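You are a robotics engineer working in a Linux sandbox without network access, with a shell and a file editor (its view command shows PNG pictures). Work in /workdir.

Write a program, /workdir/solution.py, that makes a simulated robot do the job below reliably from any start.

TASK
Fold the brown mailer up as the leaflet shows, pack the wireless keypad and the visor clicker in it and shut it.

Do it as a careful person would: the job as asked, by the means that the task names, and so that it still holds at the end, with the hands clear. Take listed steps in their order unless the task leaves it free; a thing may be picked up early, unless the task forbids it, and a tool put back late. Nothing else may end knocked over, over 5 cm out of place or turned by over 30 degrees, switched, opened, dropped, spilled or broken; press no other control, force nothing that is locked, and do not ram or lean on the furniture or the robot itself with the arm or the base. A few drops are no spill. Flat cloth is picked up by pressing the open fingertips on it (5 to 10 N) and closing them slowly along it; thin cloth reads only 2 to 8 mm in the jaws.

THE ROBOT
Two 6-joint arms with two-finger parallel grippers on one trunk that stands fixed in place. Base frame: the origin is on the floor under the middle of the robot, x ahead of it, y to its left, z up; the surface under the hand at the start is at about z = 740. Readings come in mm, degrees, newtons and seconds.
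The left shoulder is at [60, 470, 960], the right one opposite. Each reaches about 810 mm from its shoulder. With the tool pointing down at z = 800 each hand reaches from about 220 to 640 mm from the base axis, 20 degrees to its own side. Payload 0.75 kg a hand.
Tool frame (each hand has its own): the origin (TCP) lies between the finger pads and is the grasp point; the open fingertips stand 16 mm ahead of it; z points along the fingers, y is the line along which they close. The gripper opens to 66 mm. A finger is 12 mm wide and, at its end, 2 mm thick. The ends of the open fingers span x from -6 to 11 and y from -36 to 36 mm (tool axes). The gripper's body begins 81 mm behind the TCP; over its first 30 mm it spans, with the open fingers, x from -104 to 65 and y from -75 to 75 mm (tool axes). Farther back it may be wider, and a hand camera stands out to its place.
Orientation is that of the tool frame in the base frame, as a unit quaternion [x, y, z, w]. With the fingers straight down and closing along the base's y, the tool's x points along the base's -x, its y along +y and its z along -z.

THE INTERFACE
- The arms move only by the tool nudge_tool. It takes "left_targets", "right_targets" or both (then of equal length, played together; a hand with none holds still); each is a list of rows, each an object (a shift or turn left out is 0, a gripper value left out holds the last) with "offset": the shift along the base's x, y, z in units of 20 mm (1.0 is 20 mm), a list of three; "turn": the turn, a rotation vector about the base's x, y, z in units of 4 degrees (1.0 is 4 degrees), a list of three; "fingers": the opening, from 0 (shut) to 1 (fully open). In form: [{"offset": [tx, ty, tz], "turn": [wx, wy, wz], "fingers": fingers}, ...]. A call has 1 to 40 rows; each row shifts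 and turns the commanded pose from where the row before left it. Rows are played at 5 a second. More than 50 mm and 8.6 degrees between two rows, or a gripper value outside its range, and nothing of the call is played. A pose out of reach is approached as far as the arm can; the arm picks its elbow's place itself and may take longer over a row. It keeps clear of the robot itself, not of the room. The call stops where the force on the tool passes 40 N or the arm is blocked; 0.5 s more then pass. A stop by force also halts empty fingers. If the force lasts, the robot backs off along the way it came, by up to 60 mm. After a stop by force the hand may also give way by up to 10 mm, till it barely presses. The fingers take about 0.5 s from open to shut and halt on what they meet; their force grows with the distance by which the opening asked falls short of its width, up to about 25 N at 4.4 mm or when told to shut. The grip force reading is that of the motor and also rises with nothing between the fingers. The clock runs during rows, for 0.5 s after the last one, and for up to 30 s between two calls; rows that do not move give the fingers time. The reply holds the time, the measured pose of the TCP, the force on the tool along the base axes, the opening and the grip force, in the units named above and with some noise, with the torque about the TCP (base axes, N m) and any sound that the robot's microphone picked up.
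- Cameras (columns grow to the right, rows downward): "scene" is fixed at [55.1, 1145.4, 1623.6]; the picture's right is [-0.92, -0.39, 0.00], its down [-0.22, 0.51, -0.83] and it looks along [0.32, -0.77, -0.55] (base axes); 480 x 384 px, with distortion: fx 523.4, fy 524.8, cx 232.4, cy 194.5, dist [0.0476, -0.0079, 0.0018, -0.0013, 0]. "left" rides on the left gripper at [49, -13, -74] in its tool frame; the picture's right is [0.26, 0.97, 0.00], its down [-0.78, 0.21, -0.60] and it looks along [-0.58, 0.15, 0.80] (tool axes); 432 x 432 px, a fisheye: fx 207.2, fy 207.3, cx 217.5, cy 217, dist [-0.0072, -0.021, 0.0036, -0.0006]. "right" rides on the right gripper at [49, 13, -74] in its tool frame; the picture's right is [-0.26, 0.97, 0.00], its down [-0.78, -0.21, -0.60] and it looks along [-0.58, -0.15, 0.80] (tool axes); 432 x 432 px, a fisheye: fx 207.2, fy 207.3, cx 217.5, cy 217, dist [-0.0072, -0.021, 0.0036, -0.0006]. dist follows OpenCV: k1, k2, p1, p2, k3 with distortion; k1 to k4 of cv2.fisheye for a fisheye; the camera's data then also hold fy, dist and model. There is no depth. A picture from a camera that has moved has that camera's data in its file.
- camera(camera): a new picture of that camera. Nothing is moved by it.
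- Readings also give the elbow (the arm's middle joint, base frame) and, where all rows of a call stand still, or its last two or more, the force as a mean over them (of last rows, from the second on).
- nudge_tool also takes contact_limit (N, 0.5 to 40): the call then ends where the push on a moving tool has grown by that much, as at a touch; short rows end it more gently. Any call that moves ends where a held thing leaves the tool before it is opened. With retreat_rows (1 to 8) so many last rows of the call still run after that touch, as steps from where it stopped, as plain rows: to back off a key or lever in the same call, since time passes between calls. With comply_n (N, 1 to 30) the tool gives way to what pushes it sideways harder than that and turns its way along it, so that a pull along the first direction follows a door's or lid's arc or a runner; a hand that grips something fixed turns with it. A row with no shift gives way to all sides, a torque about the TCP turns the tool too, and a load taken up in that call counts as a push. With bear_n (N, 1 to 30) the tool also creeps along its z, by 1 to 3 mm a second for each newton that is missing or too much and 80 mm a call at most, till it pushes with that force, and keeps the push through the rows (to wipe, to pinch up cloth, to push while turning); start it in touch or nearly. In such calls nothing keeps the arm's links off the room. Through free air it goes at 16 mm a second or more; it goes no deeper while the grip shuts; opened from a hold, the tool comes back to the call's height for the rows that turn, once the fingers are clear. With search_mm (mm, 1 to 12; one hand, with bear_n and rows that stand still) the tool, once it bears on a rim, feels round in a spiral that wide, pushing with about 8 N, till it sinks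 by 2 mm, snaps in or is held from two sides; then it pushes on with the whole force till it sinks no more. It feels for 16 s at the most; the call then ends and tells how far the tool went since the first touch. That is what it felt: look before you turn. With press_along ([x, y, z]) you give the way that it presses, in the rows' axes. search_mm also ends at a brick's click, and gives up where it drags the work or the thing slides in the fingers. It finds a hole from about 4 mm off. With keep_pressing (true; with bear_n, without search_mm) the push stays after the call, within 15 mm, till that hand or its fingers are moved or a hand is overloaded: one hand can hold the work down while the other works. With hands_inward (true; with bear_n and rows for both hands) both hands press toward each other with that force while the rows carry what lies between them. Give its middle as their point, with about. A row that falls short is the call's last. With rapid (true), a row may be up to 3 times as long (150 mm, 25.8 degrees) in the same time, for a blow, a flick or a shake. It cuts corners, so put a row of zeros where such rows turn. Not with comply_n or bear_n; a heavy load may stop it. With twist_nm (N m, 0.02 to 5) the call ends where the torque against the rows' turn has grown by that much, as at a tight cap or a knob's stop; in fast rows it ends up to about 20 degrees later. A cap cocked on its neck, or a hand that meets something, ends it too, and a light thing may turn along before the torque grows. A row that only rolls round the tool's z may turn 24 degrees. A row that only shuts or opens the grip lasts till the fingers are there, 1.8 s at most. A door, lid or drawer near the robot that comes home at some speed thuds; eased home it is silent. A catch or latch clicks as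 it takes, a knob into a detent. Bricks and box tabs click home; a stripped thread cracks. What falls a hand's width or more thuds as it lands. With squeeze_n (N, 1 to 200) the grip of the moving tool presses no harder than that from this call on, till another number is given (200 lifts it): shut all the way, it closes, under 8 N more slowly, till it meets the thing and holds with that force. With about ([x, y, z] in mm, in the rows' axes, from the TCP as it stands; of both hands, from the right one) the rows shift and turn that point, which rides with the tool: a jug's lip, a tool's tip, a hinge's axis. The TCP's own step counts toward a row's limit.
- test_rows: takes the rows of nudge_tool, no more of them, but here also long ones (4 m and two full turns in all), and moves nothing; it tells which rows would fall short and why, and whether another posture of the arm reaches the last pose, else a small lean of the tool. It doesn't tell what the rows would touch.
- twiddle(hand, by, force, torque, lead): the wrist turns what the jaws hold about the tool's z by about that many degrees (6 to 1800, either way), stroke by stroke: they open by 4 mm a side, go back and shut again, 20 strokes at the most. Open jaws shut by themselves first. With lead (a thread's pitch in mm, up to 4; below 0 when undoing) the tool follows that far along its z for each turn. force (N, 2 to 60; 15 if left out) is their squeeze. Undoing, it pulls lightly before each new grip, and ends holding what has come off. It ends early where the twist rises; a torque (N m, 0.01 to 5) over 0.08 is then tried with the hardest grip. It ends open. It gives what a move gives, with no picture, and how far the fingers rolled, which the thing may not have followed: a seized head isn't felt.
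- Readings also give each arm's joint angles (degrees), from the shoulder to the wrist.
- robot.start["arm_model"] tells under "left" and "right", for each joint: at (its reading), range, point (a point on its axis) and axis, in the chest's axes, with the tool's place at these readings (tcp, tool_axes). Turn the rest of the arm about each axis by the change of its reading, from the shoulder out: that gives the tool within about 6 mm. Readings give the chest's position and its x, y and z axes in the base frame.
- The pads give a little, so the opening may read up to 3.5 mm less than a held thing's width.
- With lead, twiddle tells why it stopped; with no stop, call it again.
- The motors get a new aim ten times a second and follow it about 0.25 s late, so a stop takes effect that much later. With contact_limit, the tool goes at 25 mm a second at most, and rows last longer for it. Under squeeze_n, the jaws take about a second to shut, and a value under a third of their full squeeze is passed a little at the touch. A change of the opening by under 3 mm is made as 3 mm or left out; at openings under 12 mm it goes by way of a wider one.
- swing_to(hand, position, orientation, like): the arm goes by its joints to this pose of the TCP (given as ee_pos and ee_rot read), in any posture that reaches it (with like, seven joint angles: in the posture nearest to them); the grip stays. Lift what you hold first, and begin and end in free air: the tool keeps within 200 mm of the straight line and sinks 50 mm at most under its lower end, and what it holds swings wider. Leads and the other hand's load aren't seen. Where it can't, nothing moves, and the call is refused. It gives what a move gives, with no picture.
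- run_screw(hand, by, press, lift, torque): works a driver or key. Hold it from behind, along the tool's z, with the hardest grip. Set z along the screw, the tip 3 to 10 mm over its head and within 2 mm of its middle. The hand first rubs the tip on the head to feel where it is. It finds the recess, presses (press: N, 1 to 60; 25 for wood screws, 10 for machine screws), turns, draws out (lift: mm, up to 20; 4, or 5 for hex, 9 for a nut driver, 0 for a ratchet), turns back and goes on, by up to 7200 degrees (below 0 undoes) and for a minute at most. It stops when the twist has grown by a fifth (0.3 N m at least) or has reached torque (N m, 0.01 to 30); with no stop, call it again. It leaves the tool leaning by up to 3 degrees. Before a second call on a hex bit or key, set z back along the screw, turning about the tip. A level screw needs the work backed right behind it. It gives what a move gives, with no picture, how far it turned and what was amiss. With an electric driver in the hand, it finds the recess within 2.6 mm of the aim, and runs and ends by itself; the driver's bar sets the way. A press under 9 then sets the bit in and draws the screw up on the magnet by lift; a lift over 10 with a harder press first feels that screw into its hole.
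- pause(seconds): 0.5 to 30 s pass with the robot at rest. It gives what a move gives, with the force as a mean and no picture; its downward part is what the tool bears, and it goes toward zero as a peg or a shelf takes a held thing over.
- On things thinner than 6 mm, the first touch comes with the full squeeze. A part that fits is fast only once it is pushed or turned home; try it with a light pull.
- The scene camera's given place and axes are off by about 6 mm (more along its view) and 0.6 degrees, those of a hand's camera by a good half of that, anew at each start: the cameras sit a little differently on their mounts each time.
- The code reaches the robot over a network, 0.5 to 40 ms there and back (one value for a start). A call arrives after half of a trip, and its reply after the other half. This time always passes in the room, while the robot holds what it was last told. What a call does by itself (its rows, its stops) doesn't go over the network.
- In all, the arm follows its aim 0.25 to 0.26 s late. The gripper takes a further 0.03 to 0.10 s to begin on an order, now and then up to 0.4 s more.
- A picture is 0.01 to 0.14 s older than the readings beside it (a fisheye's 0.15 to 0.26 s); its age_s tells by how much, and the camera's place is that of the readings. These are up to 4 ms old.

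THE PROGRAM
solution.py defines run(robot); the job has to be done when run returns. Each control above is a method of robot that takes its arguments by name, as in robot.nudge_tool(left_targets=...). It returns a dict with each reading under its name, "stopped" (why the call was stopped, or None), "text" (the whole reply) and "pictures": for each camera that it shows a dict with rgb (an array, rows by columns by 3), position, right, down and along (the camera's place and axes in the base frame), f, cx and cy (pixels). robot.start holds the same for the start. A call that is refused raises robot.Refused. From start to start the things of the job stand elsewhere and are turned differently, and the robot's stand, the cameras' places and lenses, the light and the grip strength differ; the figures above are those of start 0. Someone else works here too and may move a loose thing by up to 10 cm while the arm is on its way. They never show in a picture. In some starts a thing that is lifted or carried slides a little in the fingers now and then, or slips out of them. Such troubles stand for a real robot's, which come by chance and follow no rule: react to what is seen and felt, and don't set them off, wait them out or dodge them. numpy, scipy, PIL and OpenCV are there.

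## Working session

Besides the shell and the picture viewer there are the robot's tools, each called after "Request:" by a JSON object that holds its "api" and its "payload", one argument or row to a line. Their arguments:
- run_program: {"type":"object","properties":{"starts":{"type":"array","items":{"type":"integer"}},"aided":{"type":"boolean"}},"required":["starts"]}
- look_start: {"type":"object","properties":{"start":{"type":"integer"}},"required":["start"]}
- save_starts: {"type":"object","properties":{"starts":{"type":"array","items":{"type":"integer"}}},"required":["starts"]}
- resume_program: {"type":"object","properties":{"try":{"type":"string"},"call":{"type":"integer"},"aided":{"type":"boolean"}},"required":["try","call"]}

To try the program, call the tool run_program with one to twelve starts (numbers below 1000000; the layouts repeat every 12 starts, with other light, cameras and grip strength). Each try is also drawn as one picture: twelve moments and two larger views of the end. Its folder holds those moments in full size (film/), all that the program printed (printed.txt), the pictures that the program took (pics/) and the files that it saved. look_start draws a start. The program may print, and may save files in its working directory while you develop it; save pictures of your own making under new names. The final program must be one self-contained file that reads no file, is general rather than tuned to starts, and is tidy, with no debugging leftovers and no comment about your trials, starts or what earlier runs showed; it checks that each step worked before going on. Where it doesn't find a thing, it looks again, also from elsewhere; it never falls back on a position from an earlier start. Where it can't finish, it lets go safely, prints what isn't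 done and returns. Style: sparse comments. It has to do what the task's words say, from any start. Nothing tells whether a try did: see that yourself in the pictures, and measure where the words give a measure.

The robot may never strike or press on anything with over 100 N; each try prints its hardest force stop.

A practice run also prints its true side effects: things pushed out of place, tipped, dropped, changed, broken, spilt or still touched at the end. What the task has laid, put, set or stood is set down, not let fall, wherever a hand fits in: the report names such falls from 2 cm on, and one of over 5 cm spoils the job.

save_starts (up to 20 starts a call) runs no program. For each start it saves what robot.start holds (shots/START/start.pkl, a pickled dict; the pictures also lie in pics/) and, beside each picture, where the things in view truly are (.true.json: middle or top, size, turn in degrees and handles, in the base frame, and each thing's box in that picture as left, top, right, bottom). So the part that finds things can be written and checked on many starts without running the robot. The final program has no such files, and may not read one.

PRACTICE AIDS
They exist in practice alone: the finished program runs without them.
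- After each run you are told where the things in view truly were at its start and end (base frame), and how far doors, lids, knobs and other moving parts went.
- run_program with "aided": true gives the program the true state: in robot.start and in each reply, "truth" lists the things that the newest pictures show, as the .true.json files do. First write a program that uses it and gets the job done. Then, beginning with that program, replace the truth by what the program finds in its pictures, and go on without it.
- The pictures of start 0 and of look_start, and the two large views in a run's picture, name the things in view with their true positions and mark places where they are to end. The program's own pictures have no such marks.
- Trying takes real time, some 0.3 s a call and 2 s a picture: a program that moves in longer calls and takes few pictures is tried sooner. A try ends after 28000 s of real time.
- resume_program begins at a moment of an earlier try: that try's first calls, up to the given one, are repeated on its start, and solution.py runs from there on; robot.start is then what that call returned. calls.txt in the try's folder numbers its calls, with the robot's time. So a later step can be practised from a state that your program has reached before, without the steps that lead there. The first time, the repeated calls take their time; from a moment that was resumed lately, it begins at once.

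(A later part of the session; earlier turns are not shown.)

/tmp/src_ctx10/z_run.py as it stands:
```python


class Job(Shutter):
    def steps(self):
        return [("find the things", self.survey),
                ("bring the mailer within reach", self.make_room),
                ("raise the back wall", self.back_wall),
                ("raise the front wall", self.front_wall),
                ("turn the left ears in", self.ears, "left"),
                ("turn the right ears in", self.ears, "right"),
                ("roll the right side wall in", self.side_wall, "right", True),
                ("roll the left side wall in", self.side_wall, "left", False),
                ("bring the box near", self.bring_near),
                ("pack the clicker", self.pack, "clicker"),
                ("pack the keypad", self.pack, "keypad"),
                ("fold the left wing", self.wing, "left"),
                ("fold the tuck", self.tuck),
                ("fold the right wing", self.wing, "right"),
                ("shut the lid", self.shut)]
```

```bash
cd /workdir && cat src/d_arms.py src/f_shape.py src/g_world.py
```

```text
# ---------------------------------------------------------------- the arms

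STIFFNESS = np.array([2.8, 3.9, 5, 3, 3, 3])  # N m per degree
LAG = np.array([[-0.22, -0.1, -0.55, -0.05, -0.35, -0.25], [0.06, 0.8, 0.0, 0.2, 0.2, 0.15]])  # degrees, each way
SAG = np.array([[0, 0.29, 0, 0.8, 0, 0], [0, 0.13, 0, 0.42, 0, 0]])  # degrees per N m of weight, each way


class Arm:
    """One arm: its calibration, the pose that it is told and the lag of its joints."""

    SPREAD = np.array([3, 3, 3, 4, 4, 4, 8, 8, 6, 3.5, 3.5, 8, 0.35, 0.35, 0.35])

    def __init__(self, hand, reply):
        self.hand = hand
        self.error = np.zeros(15)  # joint zeros, shift of the foot, camera mount
        self.lag = LAG.copy()
        self.way = np.zeros(6)
        self.push = np.zeros(3)  # the force that the fingertips are to exert
        self.opening = 66.0
        self.load = []  # what it carries: solids with their poses in the tool's frame
        self.holding = False  # whether it is keeping the mailer down
        self.lost = False  # whether a stop has left the commanded pose in doubt
        self.update(reply)
        self.told = self.read
        self.goal = self.q

    def update(self, reply):
        h = self.hand
        self.read = pose(reply[h + "_ee_pos"], Rotation.from_quat(reply[h + "_ee_rot"]).as_matrix())
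        self.angles = np.delete(np.array(reply[h + "_joint angles"], float), 2)
        self.width = reply[h + "_grip_width"]
        self.force = np.array(reply.get(h + "_mean force", reply[h + "_ft_force"]), float)

    def corrected(self, read, angles, error):
        nominal, true = forward(self.hand, angles), forward(self.hand, angles + error[:6])
        return pose(read[:3, 3] + (true - nominal)[:3, 3] + error[6:9], true[:3, :3] @ nominal[:3, :3].T @ read[:3, :3])

    @property
    def T(self):
        return self.corrected(self.read, self.angles, self.error)

    @property
    def q(self):
        found = self.postures(self.T)
        return min(found, key=lambda q: np.abs(q - self.angles).sum()) if found else self.angles

    @property
    def target(self):
        return self.pose_at(self.goal)

    def pose_at(self, q):
        return shifted(forward(self.hand, q + self.error[:6]), self.error[6:9])

    def postures(self, T):
        return [q - self.error[:6] for q in postures(self.hand, shifted(T, -self.error[6:9]))]

    def solve(self, T, margin=2.0):
        """The joint readings for a true pose, with the wrist bent down and clear of its singularity."""
        for q in self.postures(T)[:1]:
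            if q[4] > 8 + margin and np.all(q > Q_LOW + margin) and np.all(q < Q_HIGH - margin):
                return q
        return None

    def stiffness(self):
        """Newtons per millimetre at the fingertips."""
        T, points, axes = chain(self.hand, self.goal)
        levers = np.cross(axes, at(T, TIP) - points)
        return inv(np.radians(levers.T / STIFFNESS) @ levers / 1000 + 0.3 * np.eye(3))

    def lead(self, q, way):
        T, points, axes = chain(self.hand, q)
        masses = ((0.9, 1, points[1:3].mean(0)), (0.8, 2, points[3]), (0.2, 3, points[4]), (0.8, 5, at(T, (0, 0, -110))))
        weight = sum(9.81e-3 * kg * np.cross(points - p, axes)[:, 2] * (np.arange(6) <= last) for kg, last, p in masses)
        lag = self.lag + SAG * weight
        load = np.cross(axes, at(T, TIP) - points) @ self.push / 1000 / STIFFNESS
        told = q + load + np.where(way == 0, lag.mean(0), np.where(way < 0, lag[0], lag[1]))
        return forward(self.hand, np.clip(told, Q_LOW + 0.5, Q_HIGH - 0.5))


def rows_between(A, B):
    return int(max(norm(B[:3, 3] - A[:3, 3]) / 48, norm(turn_of(B @ inv(A))) / 8.3)) + 1


class Hands:
    """Moves both arms in true coordinates."""

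    def __init__(self, robot):
        self.robot, self.reply, self.clicks = robot, robot.start, 0
        self.arms = {h: Arm(h, robot.start) for h in HANDS}

    def __getitem__(self, hand):
        return self.arms[hand]

    def take(self, reply):
        self.reply = reply
        self.clicks += reply["text"].count("click")
        for arm in self.arms.values():
            arm.update(reply)

    def swing(self, hand, q):
        arm = self[hand]
        T = arm.lead(q, np.zeros(6))
        try:
            self.take(self.robot.swing_to(hand=hand, position=T[:3, 3].tolist(), like=np.insert(q, 2, 0).tolist(),
                                          orientation=Rotation.from_matrix(T[:3, :3]).as_quat().tolist()))
        except self.robot.Refused:
            return False
        arm.told, arm.goal, arm.way, arm.lost = T, q, np.zeros(6), False
        return True

    def send(self, told, still=0, openings=(), **options):
        """Plays lists of commanded poses, going on where card slipping off a finger has ended a call."""
        first, count = 0, max(map(len, told.values()))
        for _ in range(8):
            rows, owners, now = {h: [] for h in told}, [], {h: self[h].told for h in told}
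            for i in range(first, count):
                to = {h: path[min(i, len(path) - 1)] for h, path in told.items()}
                n = max(rows_between(now[h], to[h]) for h in told)
                for h in told:
                    self[h].opening = float(openings[h][i]) if h in openings else self[h].opening
                    rows[h] += n * [{"offset": ((to[h] - now[h])[:3, 3] / (20 * n)).tolist(),
                                     "turn": (turn_of(to[h] @ inv(now[h])) / (4 * n)).tolist(),
                                     "fingers": self[h].opening / 66}]
                now, owners = to, owners + n * [i]
            ended = self.play({h: rows[h] + still * [{"fingers": self[h].opening / 66}] for h in told}, options)
            if ended is None:
                for h in told:
                    self[h].told = now[h]
                return self.ease()
            first = owners[min(ended, len(owners) - 1)]
        raise Trouble("the hands keep being stopped")

    def play(self, rows, options):
        """Returns the number of the row in which the rows ended early, if they did."""
        for i in range(0, max(map(len, rows.values())), 40):
            before = {h: self[h].read for h in HANDS}
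            self.take(self.robot.nudge_tool(**{h + "_targets": r[i:i + 40] for h, r in rows.items()}, **options))
            if "out of reach" in self.reply["text"] or self.reply["stopped"] and "left the tool" not in self.reply["text"]:
                self.lose_track()
            if self.reply["stopped"]:
                for h in HANDS:
                    self.take_up(h, None if h in rows else before[h])
                row = re.search(r"in row (\d+)", self.reply["text"])
                return i + (int(row[1]) - 1 if row else 39)
        return None

    def take_up(self, hand, before):
        """A stop sets both commanded poses to the measured ones; an idle hand is put back as it was."""
        arm = self[hand]
        arm.lost = True
        if before is None:
            push, arm.push = arm.push, np.zeros(3)
            arm.told, arm.push = arm.lead(arm.q, np.zeros(6)), push
        elif arm.push.any():
            step = {"offset": ((arm.told - before)[:3, 3] / 60).tolist(), "turn": (turn_of(arm.told @ inv(before)) / 12).tolist()}
            self.take(self.robot.nudge_tool(**{hand + "_targets": 3 * [step]}))

    def lose_track(self):
        for arm in self.arms.values():
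            arm.goal, arm.way, arm.push, arm.holding, arm.lost = arm.q, np.zeros(6), np.zeros(3), False, True
            arm.told = arm.lead(arm.goal, arm.way)
        raise Trouble("a hand is blocked")

    def ease(self):
        """A press grows as it lasts; this keeps a holding hand's well under the force that stops the robot."""
        for h, arm in self.arms.items():
            if arm.holding and norm(arm.force) > 31 and arm.push[2] < -9:
                arm.push = arm.push + min(norm(arm.force) - 27, 8) / 1.3 * UP
                self.send({h: [arm.lead(arm.goal, arm.way)]})

    def wait(self, seconds):
        for _ in range(int(np.ceil(seconds / 4))):
            self.take(self.robot.pause(seconds=min(seconds, 4)))
            if self.reply["stopped"]:
                self.lose_track()
            self.ease()

    def run(self, paths, still=0, pushes=(), **options):
        """Follows lists of joint readings, leading each joint by its friction. Pushes are forces along the way."""
        told = {}
        for h, path in paths.items():
            arm, told[h] = self[h], []
            last = arm.goal
            for i, q in enumerate(path):
                arm.push = pushes[h][i] if h in pushes else arm.push
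                moved = np.abs(q - last) > 0.08
                arm.way = np.where(moved, np.sign(q - last), arm.way)
                last = np.where(moved, q, last)
                told[h].append(arm.lead(q, arm.way))
            arm.goal = path[-1]
        self.send(told, still, **options)

    def joint_path(self, hand, poses):
        path = [self[hand].solve(T, 0.5) for T in poses]
        if any(q is None for q in path):
            raise Trouble(f"the {hand} arm cannot reach")
        return path

    def line(self, hand, T, step=15.0, start=None):
        A = self[hand].target if start is None else start
        n = int(max(norm((T - A)[:3, 3]) / step, norm(turn_of(T @ inv(A))) / min(6.0, step))) + 1
        return [between(A, T, (i + 1) / n) for i in range(n)]

    def follow(self, hand, poses, still=0, **options):
        self.run({hand: self.joint_path(hand, poses)}, still, **options)

    def move(self, hand, T, step=15.0, still=0, **options):
        self.follow(hand, self.line(hand, T, step), still, **options)

    def arc(self, hand, q, start=None):
        start = self[hand].goal if start is None else start
        n = int(np.max(np.abs(q - start) * (1.8, 1.8, 1.8, 1, 1, 1)) / 7) + 1
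        return [start + (q - start) * (i + 1) / n for i in range(n)]

    def miss(self, hand):
        return norm(at(self[hand].T, TIP) - at(self[hand].target, TIP))

    def settle(self, hand, within=1.0, tries=5):
        """Works the friction out of a hand that is in free air."""
        arm = self[hand]
        for _ in range(tries):
            if norm(arm.force) > 25:
                raise Trouble(f"the {hand} hand meets something")
            if self.miss(hand) < within or norm(arm.force) > 19:
                break
            miss = arm.goal - arm.q
            for j in np.flatnonzero(arm.way):
                k = int(arm.way[j] > 0)
                arm.lag[k, j] += np.clip(0.8 * miss[j], -0.7, 0.7) * (j not in (3, 5))
            arm.lag = np.clip(arm.lag, LAG - 1.2, LAG + 1.2)
            arm.way = np.where(np.abs(miss) > (0.05, 0.06, 0.07, 0.3, 0.15, 0.5), np.sign(miss), 0)
            self.send({hand: [arm.lead(arm.goal, arm.way)]}, 1)
        arm.way = np.zeros(6)
        self.send({hand: [arm.lead(arm.goal, arm.way)]})

    def touch(self, hand, way=-UP, most=16):
        """Creeps on till the fingertips are held back. Returns whether they were."""
        arm, start = self[hand], self[hand].target
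        for step in range(2, most + 1, 2):
            self.follow(hand, [shifted(start, step * way)])
            if (at(arm.target, TIP) - at(arm.T, TIP)) @ way > 2.8:
                return True
        return False

    def press(self, hand, newtons, holding=False):
        """Bears down where the hand is now."""
        arm = self[hand]
        arm.goal, arm.way, arm.push, arm.holding = arm.q, np.array([0, np.sign(newtons), 0, 0, 0, 0]), -newtons * UP, holding
        self.send({hand: [between(arm.told, arm.lead(arm.goal, arm.way), t) for t in (0.5, 1)]}, 1)

    def grip(self, hand, opening, **options):
        self[hand].opening = opening
        self.send({hand: [self[hand].told]}, 3, **options)
        return self[hand].width

    def look(self, camera):
        view = View(self.robot.camera(camera=camera)["pictures"][camera])
        view.camera = camera
        if camera in HANDS:
            arm = self[camera]
            view.read, view.angles = arm.read, arm.angles
            view.T = self.camera_pose(view, arm.error)
        return view

    def camera_pose(self, view, error):
        tool = self[view.camera].corrected(view.read, view.angles, error)
        return tool @ inv(view.read) @ view.given @ small(error[9:])


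# ------------------------------------------------------- the hand's shape

class Solid:
    """A convex body, from slices (z, x from, x to, y from, y to)."""

    def __init__(self, *slices, step=15.0):
        rings = np.array([[(a, c, z), (b, c, z), (b, d, z), (a, d, z)] for z, a, b, c, d in slices], float)
        self.slices, corners = slices, rings.reshape(-1, 3)
        self.low, self.high = corners.min(0), corners.max(0)
        self.planes = np.unique(ConvexHull(corners).equations.round(3), axis=0)
        edges = [*zip(corners, np.roll(rings, 1, 1).reshape(-1, 3)), *zip(corners[:-4], corners[4:])]
        self.points = np.unique(np.vstack([np.linspace(a, b, int(norm(b - a) / step) + 2) for a, b in edges]), axis=0)

    def gap(self, T, points):
        """The least distance to the points, up to FAR."""
        P = (points - T[:3, 3]) @ T[:3, :3]
        P = P[((P > self.low - FAR) & (P < self.high + FAR)).all(1)]
        return (P @ self.planes[:, :3].T + self.planes[:, 3]).max(1, initial=-np.inf).min(initial=FAR)


FAR = 30.0
FINGER = Solid((16, -3, 8, 0, 2), (0, -6.5, 11.5, 0, 8.5), (-25, -15.5, 21, 0, 18), (-52, -26, 31.5, 1, 26),
               (-73, -17, 25, 3, 25), step=8.0)
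BODY = [Solid((-72, -14, 25, -76, 76), (-101, -14, 25, -76, 76)),
        Solid((-72, 25, 62, -24, 24), (-83, 25, 67, -24, 24), (-93, 25, 60, -24, 24)),
        Solid((-80, -37, 20, -20, 20), (-135, -37, 20, -22, 22), (-230, -30, 30, -32, 32)),
        Solid((-98, -112, -106, -23, 23), (-120, -123, -37, -23, 23), (-143, -78, -37, -23, 23))]
FOREARM = Solid((0, -32, 32, -35, 35), (330, -32, 32, -35, 35), step=25.0)
TIP = np.array([2.5, 0, 16])


def hand_parts(T, opening):
    """The hand's solids with their poses; the two fingers come first."""
    return [(FINGER, T @ pose((0, s * opening / 2, 0), np.diag([1.0, s, 1]))) for s in (1, -1)] + [(b, T) for b in BODY]


def arm_parts(arm, q, opening=None):
    T, joints, axes = chain(arm.hand, q + arm.error[:6])
    forearm = pose(joints[4] + arm.error[6:9], aim(joints[2] - joints[4], axes[4]))
    T = shifted(T, arm.error[6:9])
    return (hand_parts(T, arm.opening if opening is None else opening) + [(FOREARM, forearm)]
            + [(solid, T @ grip) for solid, grip in arm.load])


def surface(solids):
    return np.vstack([at(T, solid.points) for solid, T in solids])


def gap_to(solids, points):
    return min(solid.gap(T, points) for solid, T in solids)


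def gap_between(A, B):
    return min(gap_to(A, surface(B)), gap_to(B, surface(A)))


def card_samples(step=8.0):
    rows = {}
    for k, (name, (_, _, _, outline)) in enumerate(PANELS.items()):
        low, high = outline.min(0), outline.max(0)
        grid = np.stack(np.meshgrid(*[np.arange(a + 3, b, step) for a, b in zip(low, high)]), -1).reshape(-1, 2)
        xy = np.vstack([grid[depth_in(outline, grid) > 2], outline, RIM_POINT[RIM_PANEL == k, :2]])
        rows[name] = np.c_[xy, np.full(len(xy), CARD / 2)]
    return rows


CARD_POINTS = card_samples()


def card_points(frames, without=()):
    return np.vstack([at(frames[name], P) for name, P in CARD_POINTS.items() if name not in without])


def lean(tilt, toward, roll=0):
    """The tool, tilted to point toward a heading. Unrolled, its camera is below and its fingers close across."""
    return rot(2, toward) @ rot(1, -tilt) @ DOWN @ rot(2, roll)


def stances(*columns):
    """All combinations of the values, those that stay nearest to each column's first one coming first."""
    return [values for _, values in sorted((sum(i for i, _ in row), tuple(v for _, v in row))
                                           for row in product(*map(enumerate, columns)))]


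def tip_at(point, R, tip=TIP):
    return pose(point - R @ tip, R)


def tip_against(point, way, R, opening=0.0, finger=0):
    """The pose in which a fingertip, or both, pushing along a way just meets the face through a point."""
    ys = [s * (opening / 2 + t) for s in ([finger] if finger else [1, -1]) for t in (0, 2)]
    corners = np.array([(x, y, 16) for x in (-3, 8) for y in ys]) @ R.T
    middle = corners.mean(0)
    return pose(point - middle - way * ((corners - middle) @ way).max(), R)


# ---------------------------------------------------- moving in free air

PLATE_X, PLATE_Z = 188.0, 850.0
PARK = np.array([25, 5, 95, 0, 75, 25.0])
LOOKOUTS = np.array([(235, -40, 225), (85, -88, 245)], float)  # the right hand's, in the mailer's frame


class World:
    """What is known of the table top, and ways through it."""

    def __init__(self, hands):
        self.hands = hands
        self.M, self.angles = None, {}
        self.obstacles = {}
        self.contents = {}  # the packed items' poses in the mailer's frame
        self.spot = None  # where the mailer belongs, once it has been brought there

    def frames(self, **more):
        return unfold(self.M, {**self.angles, **more})

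    def room(self, hand, other=None):
        """A function that gives the clearance of a posture from the furniture and the other arm."""
        arm, mate = self.hands[hand], self.hands[OTHER[hand]]
        fixed = list(self.obstacles.values()) + (arm_parts(mate, mate.goal) if other is None else other)
        fixed += [(BLOCKS[name], self.M @ place) for name, place in self.contents.items()]
        points = surface(fixed)

        def clearance(parts):
            P = surface(parts)
            plate = np.maximum(P[:, 0] - PLATE_X, P[:, 2] - PLATE_Z).min()
            return min(plate, surface(parts[2:])[:, 2].min() - TABLE, gap_to(parts, points), gap_to(fixed, P))

        return clearance

    def lookout(self, hand, k=0):
        """A posture from which a hand's camera sees the whole mailer."""
        arm, room, card = self.hands[hand], self.room(hand), card_points(self.frames())
        for shift in ((0, 0, 0), (0, -30, 10), (35, 0, 10), (30, -40, 30), (-40, -40, 30)) * (self.spot is not None):
            eye, middle = at(self.M, np.array([LOOKOUTS[k] + shift, (70, -33, 0)]) * (SIDE[hand], 1, 1))
            q = arm.solve(pose(eye, aim(middle - eye, (0, 1, 0))), 4)
            if q is not None and min(room(arm_parts(arm, q, 66)), gap_to(arm_parts(arm, q, 66), card)) > 22:
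                return q
        return PARK

    def route(self, hand, q, margin):
        """Postures that lead to one through free air, or None. Two trees of them grow till they meet."""
        arm, room, card = self.hands[hand], self.room(hand), card_points(self.frames())

        def clearance(q):
            parts = arm_parts(arm, q)
            return min(room(parts), gap_to(parts, card), surface(parts[:2])[:, 2].min() - TABLE)

        def apart(a, b):
            return np.abs((b - a) * (9, 9, 7, 3, 4, 2)).sum()

        def free(a, b):
            n = int(apart(a, b) / 14) + 1
            for t in sorted(np.arange(1, n + 1) / n, key=lambda t: (t * 8) % 1):
                p = a + t * (b - a)
                if clearance(p) < min([margin] + [gap - 2 + 0.15 * apart(p, end) for end, gap in ends]):
                    return False
            return True

        def near(q):
            T = arm.pose_at(q)
            way = rng.uniform(0, 90) * UP - rng.uniform(0, 70) * T[:3, 2] + rng.normal(0, min(tries * 1.5, 45), 3)
            return arm.solve(shifted(T, way * rng.choice((0.4, 1))))

        start, rng = arm.goal, np.random.default_rng(0)
        ends = [(end, clearance(end)) for end in (start, q)]
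        if free(start, q):
            return [q]
        forth, back = [[start]], [[q]]
        for tries in range(160):
            mine, theirs = (forth, back) if tries % 2 == 0 else (back, forth)
            branch = mine[rng.integers(len(mine))]
            via = near(branch[-1])
            if via is not None and tries > 12 and rng.random() < 0.4:
                via += rng.random() * (PARK - via) * (1, 1, 1, 1, 1, 0)
            if via is not None and free(branch[-1], via):
                mine.append(branch + [via])
                link = next((other for other in theirs[:1] + theirs[:0:-1][:5] if free(via, other[-1])), None)
                if link:
                    return (mine[-1] + link[::-1] if mine is forth else link + mine[-1][::-1])[1:]
        return None

    def travel(self, hand, q, margin=14.0, still=0):
        arm = self.hands[hand]
        arm.lag += 0.25 * (LAG - arm.lag)
        route = self.route(hand, q, margin) or self.route(hand, q, 7.0) or self.route(hand, q, 1.0)
        if not route:
            raise Trouble(f"the {hand} hand finds no free way")
        self.hands.run({hand: [p for a, b in zip([arm.goal] + route, route) for p in self.hands.arc(hand, b, a)]}, still)
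        if arm.lost:
            self.hands.swing(hand, q)
```

```bash
cd /workdir && cat src/j_look.py src/m_shut.py src/z_run.py
```

```text
# ---------------------------------------------------------- keeping track

SURVEY = np.array([(55, 8, 74, 0, 92, 55), (42, 0, 85, 0, 58, 25), (30, -3, 90, 0, 80, 30), (5, -3, 90, 0, 80, 5)], float)
BLOCKS = {name: Solid((0, -w / 2, w / 2, -l / 2, l / 2), (h, -w / 2, w / 2, -l / 2, l / 2), step=8.0)
          for name, ((w, l, h), _) in ITEMS.items()}


def showing_blank(views, place):
    """Those views whose cameras can be located against the flat blank."""
    frames, good = unfold(on_table(*place), {}), []
    for view in views:
        believed = view.T
        count, share = locate_camera(view, frames)
        view.T = believed
        good += [view] * bool(count > 90 and share > 0.6)
    return good


class Watcher(Folder):
    """Finding the things and following the mailer's shape."""

    table, scene = None, None

    def look_round(self, shift=0.0):
        H, views = self.hands, []
        for q in SURVEY - (shift, 0, 0, 0, 0, shift):
            H.run({h: H.arc(h, q) for h in HANDS}, 2)
            views += [H.look(h) for h in HANDS]
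        return views

    def calibrate_on(self, views, place):
        place, residual = calibrate(self.hands, showing_blank(views, place), place)
        for view in views:
            view.T = self.hands.camera_pose(view, self.hands[view.camera].error)
        self.M = on_table(*place)
        self.table, leaflet = find_table(views, self.M)
        self.obstacles["leaflet"] = ROUND_LEAFLET, leaflet
        return place, residual

    def survey(self):
        """Finds the blank, the table, the leaflet and the items, and calibrates the arms on the blank."""
        H = self.hands
        for h in HANDS:
            H.swing(h, np.r_[min(H[h].angles[0], 50), SURVEY[-1, 1:5], min(H[h].angles[5], 50)])
        for shift in (0, 8, 25):
            views = self.look_round(shift)
            guesses = sorted(map(guess_blank, views[:6]), reverse=True)
            place = next((place for _, place in guesses if len(showing_blank(views, place)) >= 3), None)
            if place is None:
                continue
            place, _ = self.calibrate_on(views, place)
            for h in HANDS:
                room = self.room(h)
                for q in viewpoints(H[h], self.M, 9, lambda q: room(arm_parts(H[h], q)) > 24):
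                    self.travel(h, q, 22)
                    H.send({h: [H[h].told]}, 1)
                    views.append(H.look(h))
                self.travel(h, PARK, 22)
            place, residual = self.calibrate_on(views, place)
            print('calibrated', place, round(residual, 2), len(views))  # DEV
            if residual < 0.55 and len(showing_blank(views[8:], place)) >= 11:
                for name in ITEMS:
                    self.note(name, find_item(name, views))
                return
        raise Trouble("the flat mailer is not to be seen")

    def note(self, name, place):
        self.obstacles.pop(name, None)
        if place is not None:
            self.obstacles[name] = BLOCKS[name], on_table(*place)

    def whereabouts(self, name):
        """Where an item was last seen; if it is lost, it is sought all over the table."""
        for shift in (0, 20):
            if name not in self.obstacles:
                for h in HANDS:
                    self.travel(h, SURVEY[-1])
                self.note(name, find_item(name, self.look_round(shift)))
        if name not in self.obstacles:
            raise Trouble(f"the {name} is not to be seen")
        return self.obstacles[name][1]

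    def views(self, closely=False):
        """Pictures from where the hands are and from the scene camera; closely, first from above the front."""
        H, views = self.hands, []
        if closely:
            self.look_from(self.worker, self.lookout(self.worker, 1))
            views.append(H.look(self.worker))
            self.park(self.worker)
        views += [H.look(h) for h in HANDS]
        if self.scene is not None:
            views.append(H.look("scene"))
            views[-1].T = self.scene
        things = list(self.obstacles.values()) + [(BLOCKS[name], self.M @ place) for name, place in self.contents.items()]
        for view in views:
            weigh(view, self.table, things)
        return views

    @property
    def state(self):
        return np.array([*self.M[:2, 3], heading(self.M[:, 0])] + [self.angles.get(name, 0.0) for name in CREASES])

    def see_blank(self):
        """Finds the flat blank anew, and the scene camera's place by it."""
        self.scene, flat = None, np.zeros(len(CREASES))
        views, spread = self.views(), np.r_[10, 10, 5, flat + 0.1]
        fits = [fit_mailer(views, self.state, spread)]
        if fits[0][1] < 0.6:
            fits += [fit_mailer(views, np.r_[guess_blank(view)[1], flat], spread) for view in views]
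        x, share = max(fits, key=lambda fit: fit[1])
        if share < 0.4:
            raise Trouble("the flat mailer is not to be seen")
        self.M = on_table(*x[:3])
        scene = self.hands.look("scene")
        count, share = locate_camera(scene, self.frames(), 12)
        self.scene = scene.T if count > 120 and share > 0.55 else None
        print('blank', self.M[:2, 3], round(heading(self.M[:, 0]), 1), 'scene', count, round(share, 2))  # DEV

    def see(self, *free, closely=False, doubt=18.0, parked=True):
        """Measures the mailer's place and its creases; the free ones may be far from where they are expected."""
        self.park(*[h for h in HANDS if parked and not self.hands[h].push.any()])
        free = [self.named(name) for name in free]
        views, creases = self.views(closely), np.array([doubt if name in free else 3.0 for name in CREASES])
        x, share = fit_mailer(views, self.state, np.r_[5, 5, 2.5, creases])
        if share < 0.5:
            for spread in (np.r_[5, 5, 2.5, 2 * creases + 6], np.r_[18, 18, 8, creases], np.r_[45, 45, 16, creases]):
                x, share = max((x, share), fit_mailer(views, self.state, spread), key=lambda fit: fit[1])
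        self.share = share  # DEV
        if share < 0.3:
            raise Trouble("the mailer is not to be seen")
        self.M, self.angles = on_table(*x[:3]), dict(zip(CREASES, x[3:]))

    def astray(self, target, mm=12.0, degrees=3.5):
        miss = inv(target) @ self.M
        return norm(miss[:2, 3]) > mm or abs(heading(miss[:, 0])) > degrees


# ------------------------------------------- the wings, the tuck and the lid

def twist_pose(lid, tuck, slant, r=27.0, depth=25.0):
    """The right hand, coming from the side, with the tuck between its fingers."""
    F = unfold(np.eye(4), {"back": 90, "lid": lid, "tuck": tuck})["tuck"]
    return F @ tip_at(np.array([72 - depth, 227 + r, CARD / 2]), aim((-cos(slant), -sin(slant), 0), (0, 0, -1)))


# The lid's and the tuck's angle, the tool's slant to the front and to the side, and the gap from its rear finger to the lid.
CLOSE = np.array([(0, 65, 0, 34, 30), (8, 85, 0, 32, 16), (20, 100, 2, 28, 10), (38, 113, 9, 23, 6), (58, 116, 21, 18, 3),
                  (71, 108, 29, 16, 0)], float)
SHUT_X = -20.0


def tip_corner(R):
    return np.array([8.0 if R[2, 0] < 0 else -3.0, 0, 16])


def corner_pose(lid, tuck, slant, pitch, gap, more=0.0, roll=0.0, r=31.0):
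    """The pose and opening astride the tuck's crease, with one fingertip on the tuck and the other toward the lid."""
    F, across = unfold(np.eye(4), {"back": 90, "lid": lid, "tuck": tuck}), rot(0, slant)[:, 1]
    tip, face, R = at(F["tuck"], (SHUT_X, 227 + r, 0)), F["lid"][:3, 2], rot(0, slant) @ lean(pitch + more, 180, roll)
    opening = min((F["lid"][:3, 3] - tip) @ face / (across @ face) + gap, 66)
    return tip_at(tip + across * opening / 2, R, tip_corner(R)), opening


def lid_pose(lid, slant, opening, r, more=0.0, roll=0.0):
    """The hand with its rear fingertip on the lid."""
    R = rot(0, slant) @ lean(CLOSE[-1, 3] + more, 180, roll)
    tip = at(unfold(np.eye(4), {"back": 90, "lid": lid})["lid"], (SHUT_X, 117.5 + r, 0))
    return tip_at(tip - rot(0, slant)[:, 1] * opening / 2, R, tip_corner(R))


class Shutter(Packer):
    """Steps six and seven of the leaflet."""

    def hold_box(self, hand, *creases):
        """Frees a hand to work on the lid while the other holds the floor beside the items."""
        self.begin(hand, "lid", *creases)
        if not self.hands[self.holder].holding:
            self.park(*HANDS)
            place = {"right": (35, -19, 30, 14, 193), "left": (-32, -16, 4, 90, 180)}[hand]
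            self.hold(*place, 16, [(SIDE[hand] * x, y) for x, y in ((0, 0), (6, -3), (-5, 6), (13, -8))], [{"tuck": 116}] * ("tuck" in creases))
            self.see("lid", *creases)

    def tuck(self):
        H, hand, top = self.hands, "right", 116
        if self.angle("tuck") > 52:
            return
        self.hold_box(hand, "tuck")
        lid, first = self.angle("lid"), self.angle("tuck")
        slant, = self.choose(hand, stances((25, 18, 32, 10)), lambda s: [(twist_pose(0, a, s), {"tuck": a}) for a in (first, 60, top)], 3.0, ["tuck"])
        T = twist_pose(lid, first, slant)
        self.reach(hand, T @ pose((0, 0, -42)), (15, 0, 0), 40.0)
        self.go(hand, [T])
        print('  tuck grip', H.grip(hand, 0.0))  # DEV
        self.go(hand, [twist_pose(lid * (1 - t), first + t * (top - first), slant) for t in np.linspace(0.1, 1, 14)])
        self.snap('twisted')  # DEV
        self.wait(CREEP)
        self.go(hand, [twist_pose(0, a, slant) for a in np.linspace(top, 68, 7)])
        H.grip(hand, 30.0)
        self.go(hand, [twist_pose(0, 68, slant) @ pose((0, 0, -55))])
        self.angles.update(lid=0.0, tuck=64.0)
        self.see("lid", "tuck")
        if self.angle("tuck") <= 52:
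            raise Trouble("the tuck does not stay bent")

    def wing(self, hand):
        name, top = "right wing", 142
        if self.angles[hand + " wing"] > 74:
            return
        self.hold_box(hand, name)
        now, first = self.mirrored(self.angles), self.angle(name)

        def push(angle, *change):
            R = lean(*np.add((70, 206 - 0.3 * angle, 82), change))
            return behind({**now, name: angle}, name, (118, 166), R)

        def face(angle):
            return unfold(np.eye(4), {**now, name: angle})[name][:3, 2]

        change = self.choose(hand, stances((0, -10, 8), (0, -10, 10), (0, -30, 30)),
                             lambda *c: [(push(a, *c), {name: a}) for a in (first, 50, 100, top)], 0.0, [name], 1.0)
        self.reach(hand, shifted(push(first, *change), -9 * face(first)), np.array([30, 0, 0]) - 3 * face(first))
        angles = np.linspace(first, top, 20)
        self.go(hand, [push(a, *change) for a in angles], 8, [face(a) * min(a / 15, 4) for a in angles])
        self.snap('wing')  # DEV
        self.wait(CREEP)
        self.go(hand, [push(a, *change) for a in np.linspace(top, 62, 9)] + [shifted(push(62, *change), (30, 0, 0))])
        self.angles[self.named(name)] = 84.0
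        self.see(name, "lid", closely=True)
        if self.angle(name) <= 74:
            raise Trouble(f"the {hand} wing does not stay bent")

    def back_up(self):
        """Sets the holding hand's fingers behind the back wall, so that the box cannot slide away."""
        def plan(x, *stance):
            return [(behind({"back": 90}, "back", (x, HALF_Y + 42), lean(*stance)), {})]

        options = stances((-35, -45), (63, 55, 72), (-30, -24, -18), (-45, 45, 0))
        T = plan(*self.choose(self.holder, options, plan, 0.0, ["back"]))[0][0]
        self.reach(self.holder, shifted(T, (0, 7, 0)), (-15, 12, 12))
        self.go(self.holder, [shifted(T, (0, 1, 0))])

    def close(self):
        """Guides the tuck in behind the front wall with one finger, then presses the lid home with the other."""
        H, hand = self.hands, self.worker
        table = CLOSE.copy()
        table[0, 1] = self.angle("tuck")
        table[:, 0] = np.maximum(table[:, 0], self.angle("lid"))
        table[1:, 2:4] = [[np.interp(lid, CLOSE[:, 0], column) for column in CLOSE.T[2:4]] for lid in table[1:, 0]]
        rows = [row_at(table, u) for u in np.linspace(0, 5, 21)]

        def plan(*stance):
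            return [(corner_pose(*row, *stance)[0], {"lid": row[0], "tuck": row[1]}) for row in rows[::4]]

        stance = self.choose(hand, stances((0, 7, -7), (0, 180)), plan, 44.0, ["lid", "tuck"], 0.0)
        poses, openings = zip(*[corner_pose(*row, *stance) for row in rows])
        self.reach(hand, shifted(poses[0], 8 * UP), 20 * UP, openings[0])
        for a, b in ((0, 9), (9, 17), (17, 21)):
            self.trace(hand, poses[a:b], openings[a:b])
            self.snap('shut')  # DEV
        lid, _, slant = rows[-1][:3]
        tip = at(poses[-1], tip_corner(poses[-1][:3, :3])) + rot(0, slant)[:, 1] * openings[-1] / 2
        r = norm(tip[1:] - (HALF_Y, WALL + CARD / 2))
        rows = np.linspace((lid, slant, openings[-1]), (lid + 5, 0, 66), 6)[1:]
        self.trace(hand, [lid_pose(*row, r, *stance) for row in rows], list(rows[:, 2]))
        self.snap('handed')  # DEV
        self.trace(hand, [lid_pose(a, 0, 66, r, *stance) for a in np.linspace(lid + 8, 94, 4)], most=12)
        self.snap('pressed')  # DEV
        self.wait(12)
        self.snap('waited')  # DEV
        self.go(hand, [shifted(self.planned(H[hand].target), 70 * UP)])
        self.angles.update(lid=90.0, tuck=90.0)

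    def shut(self):
        self.park(*HANDS)
        self.begin("left" if self.spot[1, 3] > -25 else "right", "lid", "tuck")
        self.see("lid", "tuck")
        self.back_up()
        self.close()
        self.go(self.holder, [shifted(self.planned(self.hands[self.holder].target), (-15, 20, 25))])
        self.park(*HANDS)
        self.wait(10)
        self.see("lid", "tuck", closely=True)
        if self.angle("lid") < 86:
            raise Trouble("the lid does not stay shut")


# ----------------------------------------------------------- the whole job

class Job(Shutter):
    """The steps in their order, each tried again if it fails."""

    def steps(self):
        return [("find the things", self.survey),
                ("bring the mailer within reach", self.make_room),
                ("raise the back wall", self.back_wall),
                ("raise the front wall", self.front_wall),
                ("turn the left ears in", self.ears, "left"),
                ("turn the right ears in", self.ears, "right"),
                ("roll the right side wall in", self.side_wall, "right"),
                ("roll the left side wall in", self.side_wall, "left"),
                ("bring the box near", self.bring_near),
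                ("pack the clicker", self.pack, "clicker"),
                ("pack the keypad", self.pack, "keypad"),
                ("fold the left wing", self.wing, "left"),
                ("fold the tuck", self.tuck),
                ("fold the right wing", self.wing, "right"),
                ("shut the lid", self.shut)]

    def back_off(self, hand):
        """Lets go of the card and draws a hand back the roomiest way."""
        H, arm = self.hands, self.hands[hand]
        H.press(hand, 0)
        pinching = not arm.load and arm.opening < arm.width - 1
        H.grip(hand, min(arm.width + 25, 66) if pinching else arm.opening, squeeze_n=200)
        room, card, T = self.room(hand), card_points(self.frames()), arm.target

        def gap(way):
            path = [arm.solve(shifted(T, far * way)) for far in (12, 25, 50)]
            return -np.inf if any(q is None for q in path) else sum(min(room(p), gap_to(p, card)) for p in (arm_parts(arm, q) for q in path))

        ways = [unit(a * UP - b * T[:3, 2] + c * SIDE[hand] * self.M[:3, 0]) for a, b, c in ((0, 1, 0), (1, 1, 0), (1, 0, 0), (1, 1, 1), (0.3, 0, 1))]
        H.move(hand, shifted(T, 50 * max(ways, key=gap)), 8)

    def recover(self):
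        """Frees the hands, whatever they were doing, and looks at the mailer anew."""
        H = self.hands
        if self.table is None:
            return
        for hand in sorted(HANDS, key=lambda h: h != self.worker):
            if H[hand].target[2, 3] < TABLE + 200 or gap_to(arm_parts(H[hand], H[hand].goal), card_points(self.frames())) < 15:
                self.back_off(hand)
        creases = [self.named(name) for name in self.bending]
        if self.spot is not None:
            try:
                self.see(*creases, doubt=35.0, parked=False)
            except Trouble as trouble:
                print("Looking again:", trouble)
        for hand in HANDS:
            if H[hand].load:
                self.put_down(hand)
        self.park(*HANDS)
        if self.spot is not None:
            self.see(*creases, closely=True, doubt=35.0)

    def attempt(self, what, step, *args):
        """Returns whether a step could be done."""
        for tries in range(6):
            try:
                if tries:
                    self.recover()
                step(*args)
                return True
            except (Trouble, self.hands.robot.Refused) as trouble:
                print(f"Trying to {what}: {trouble}")
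                self.failed(trouble)  # DEV
        return False

    def work(self):
        steps = self.steps()
        while steps and self.attempt(*steps[0]):
            del steps[0]
        if steps:
            self.attempt("let go", self.recover)
            print("Not done:", "; ".join(what for what, *_ in steps))
        else:
            print("The keypad and the clicker are packed and the mailer is shut.")


def run(robot):
    Job(Hands(robot)).work()
```

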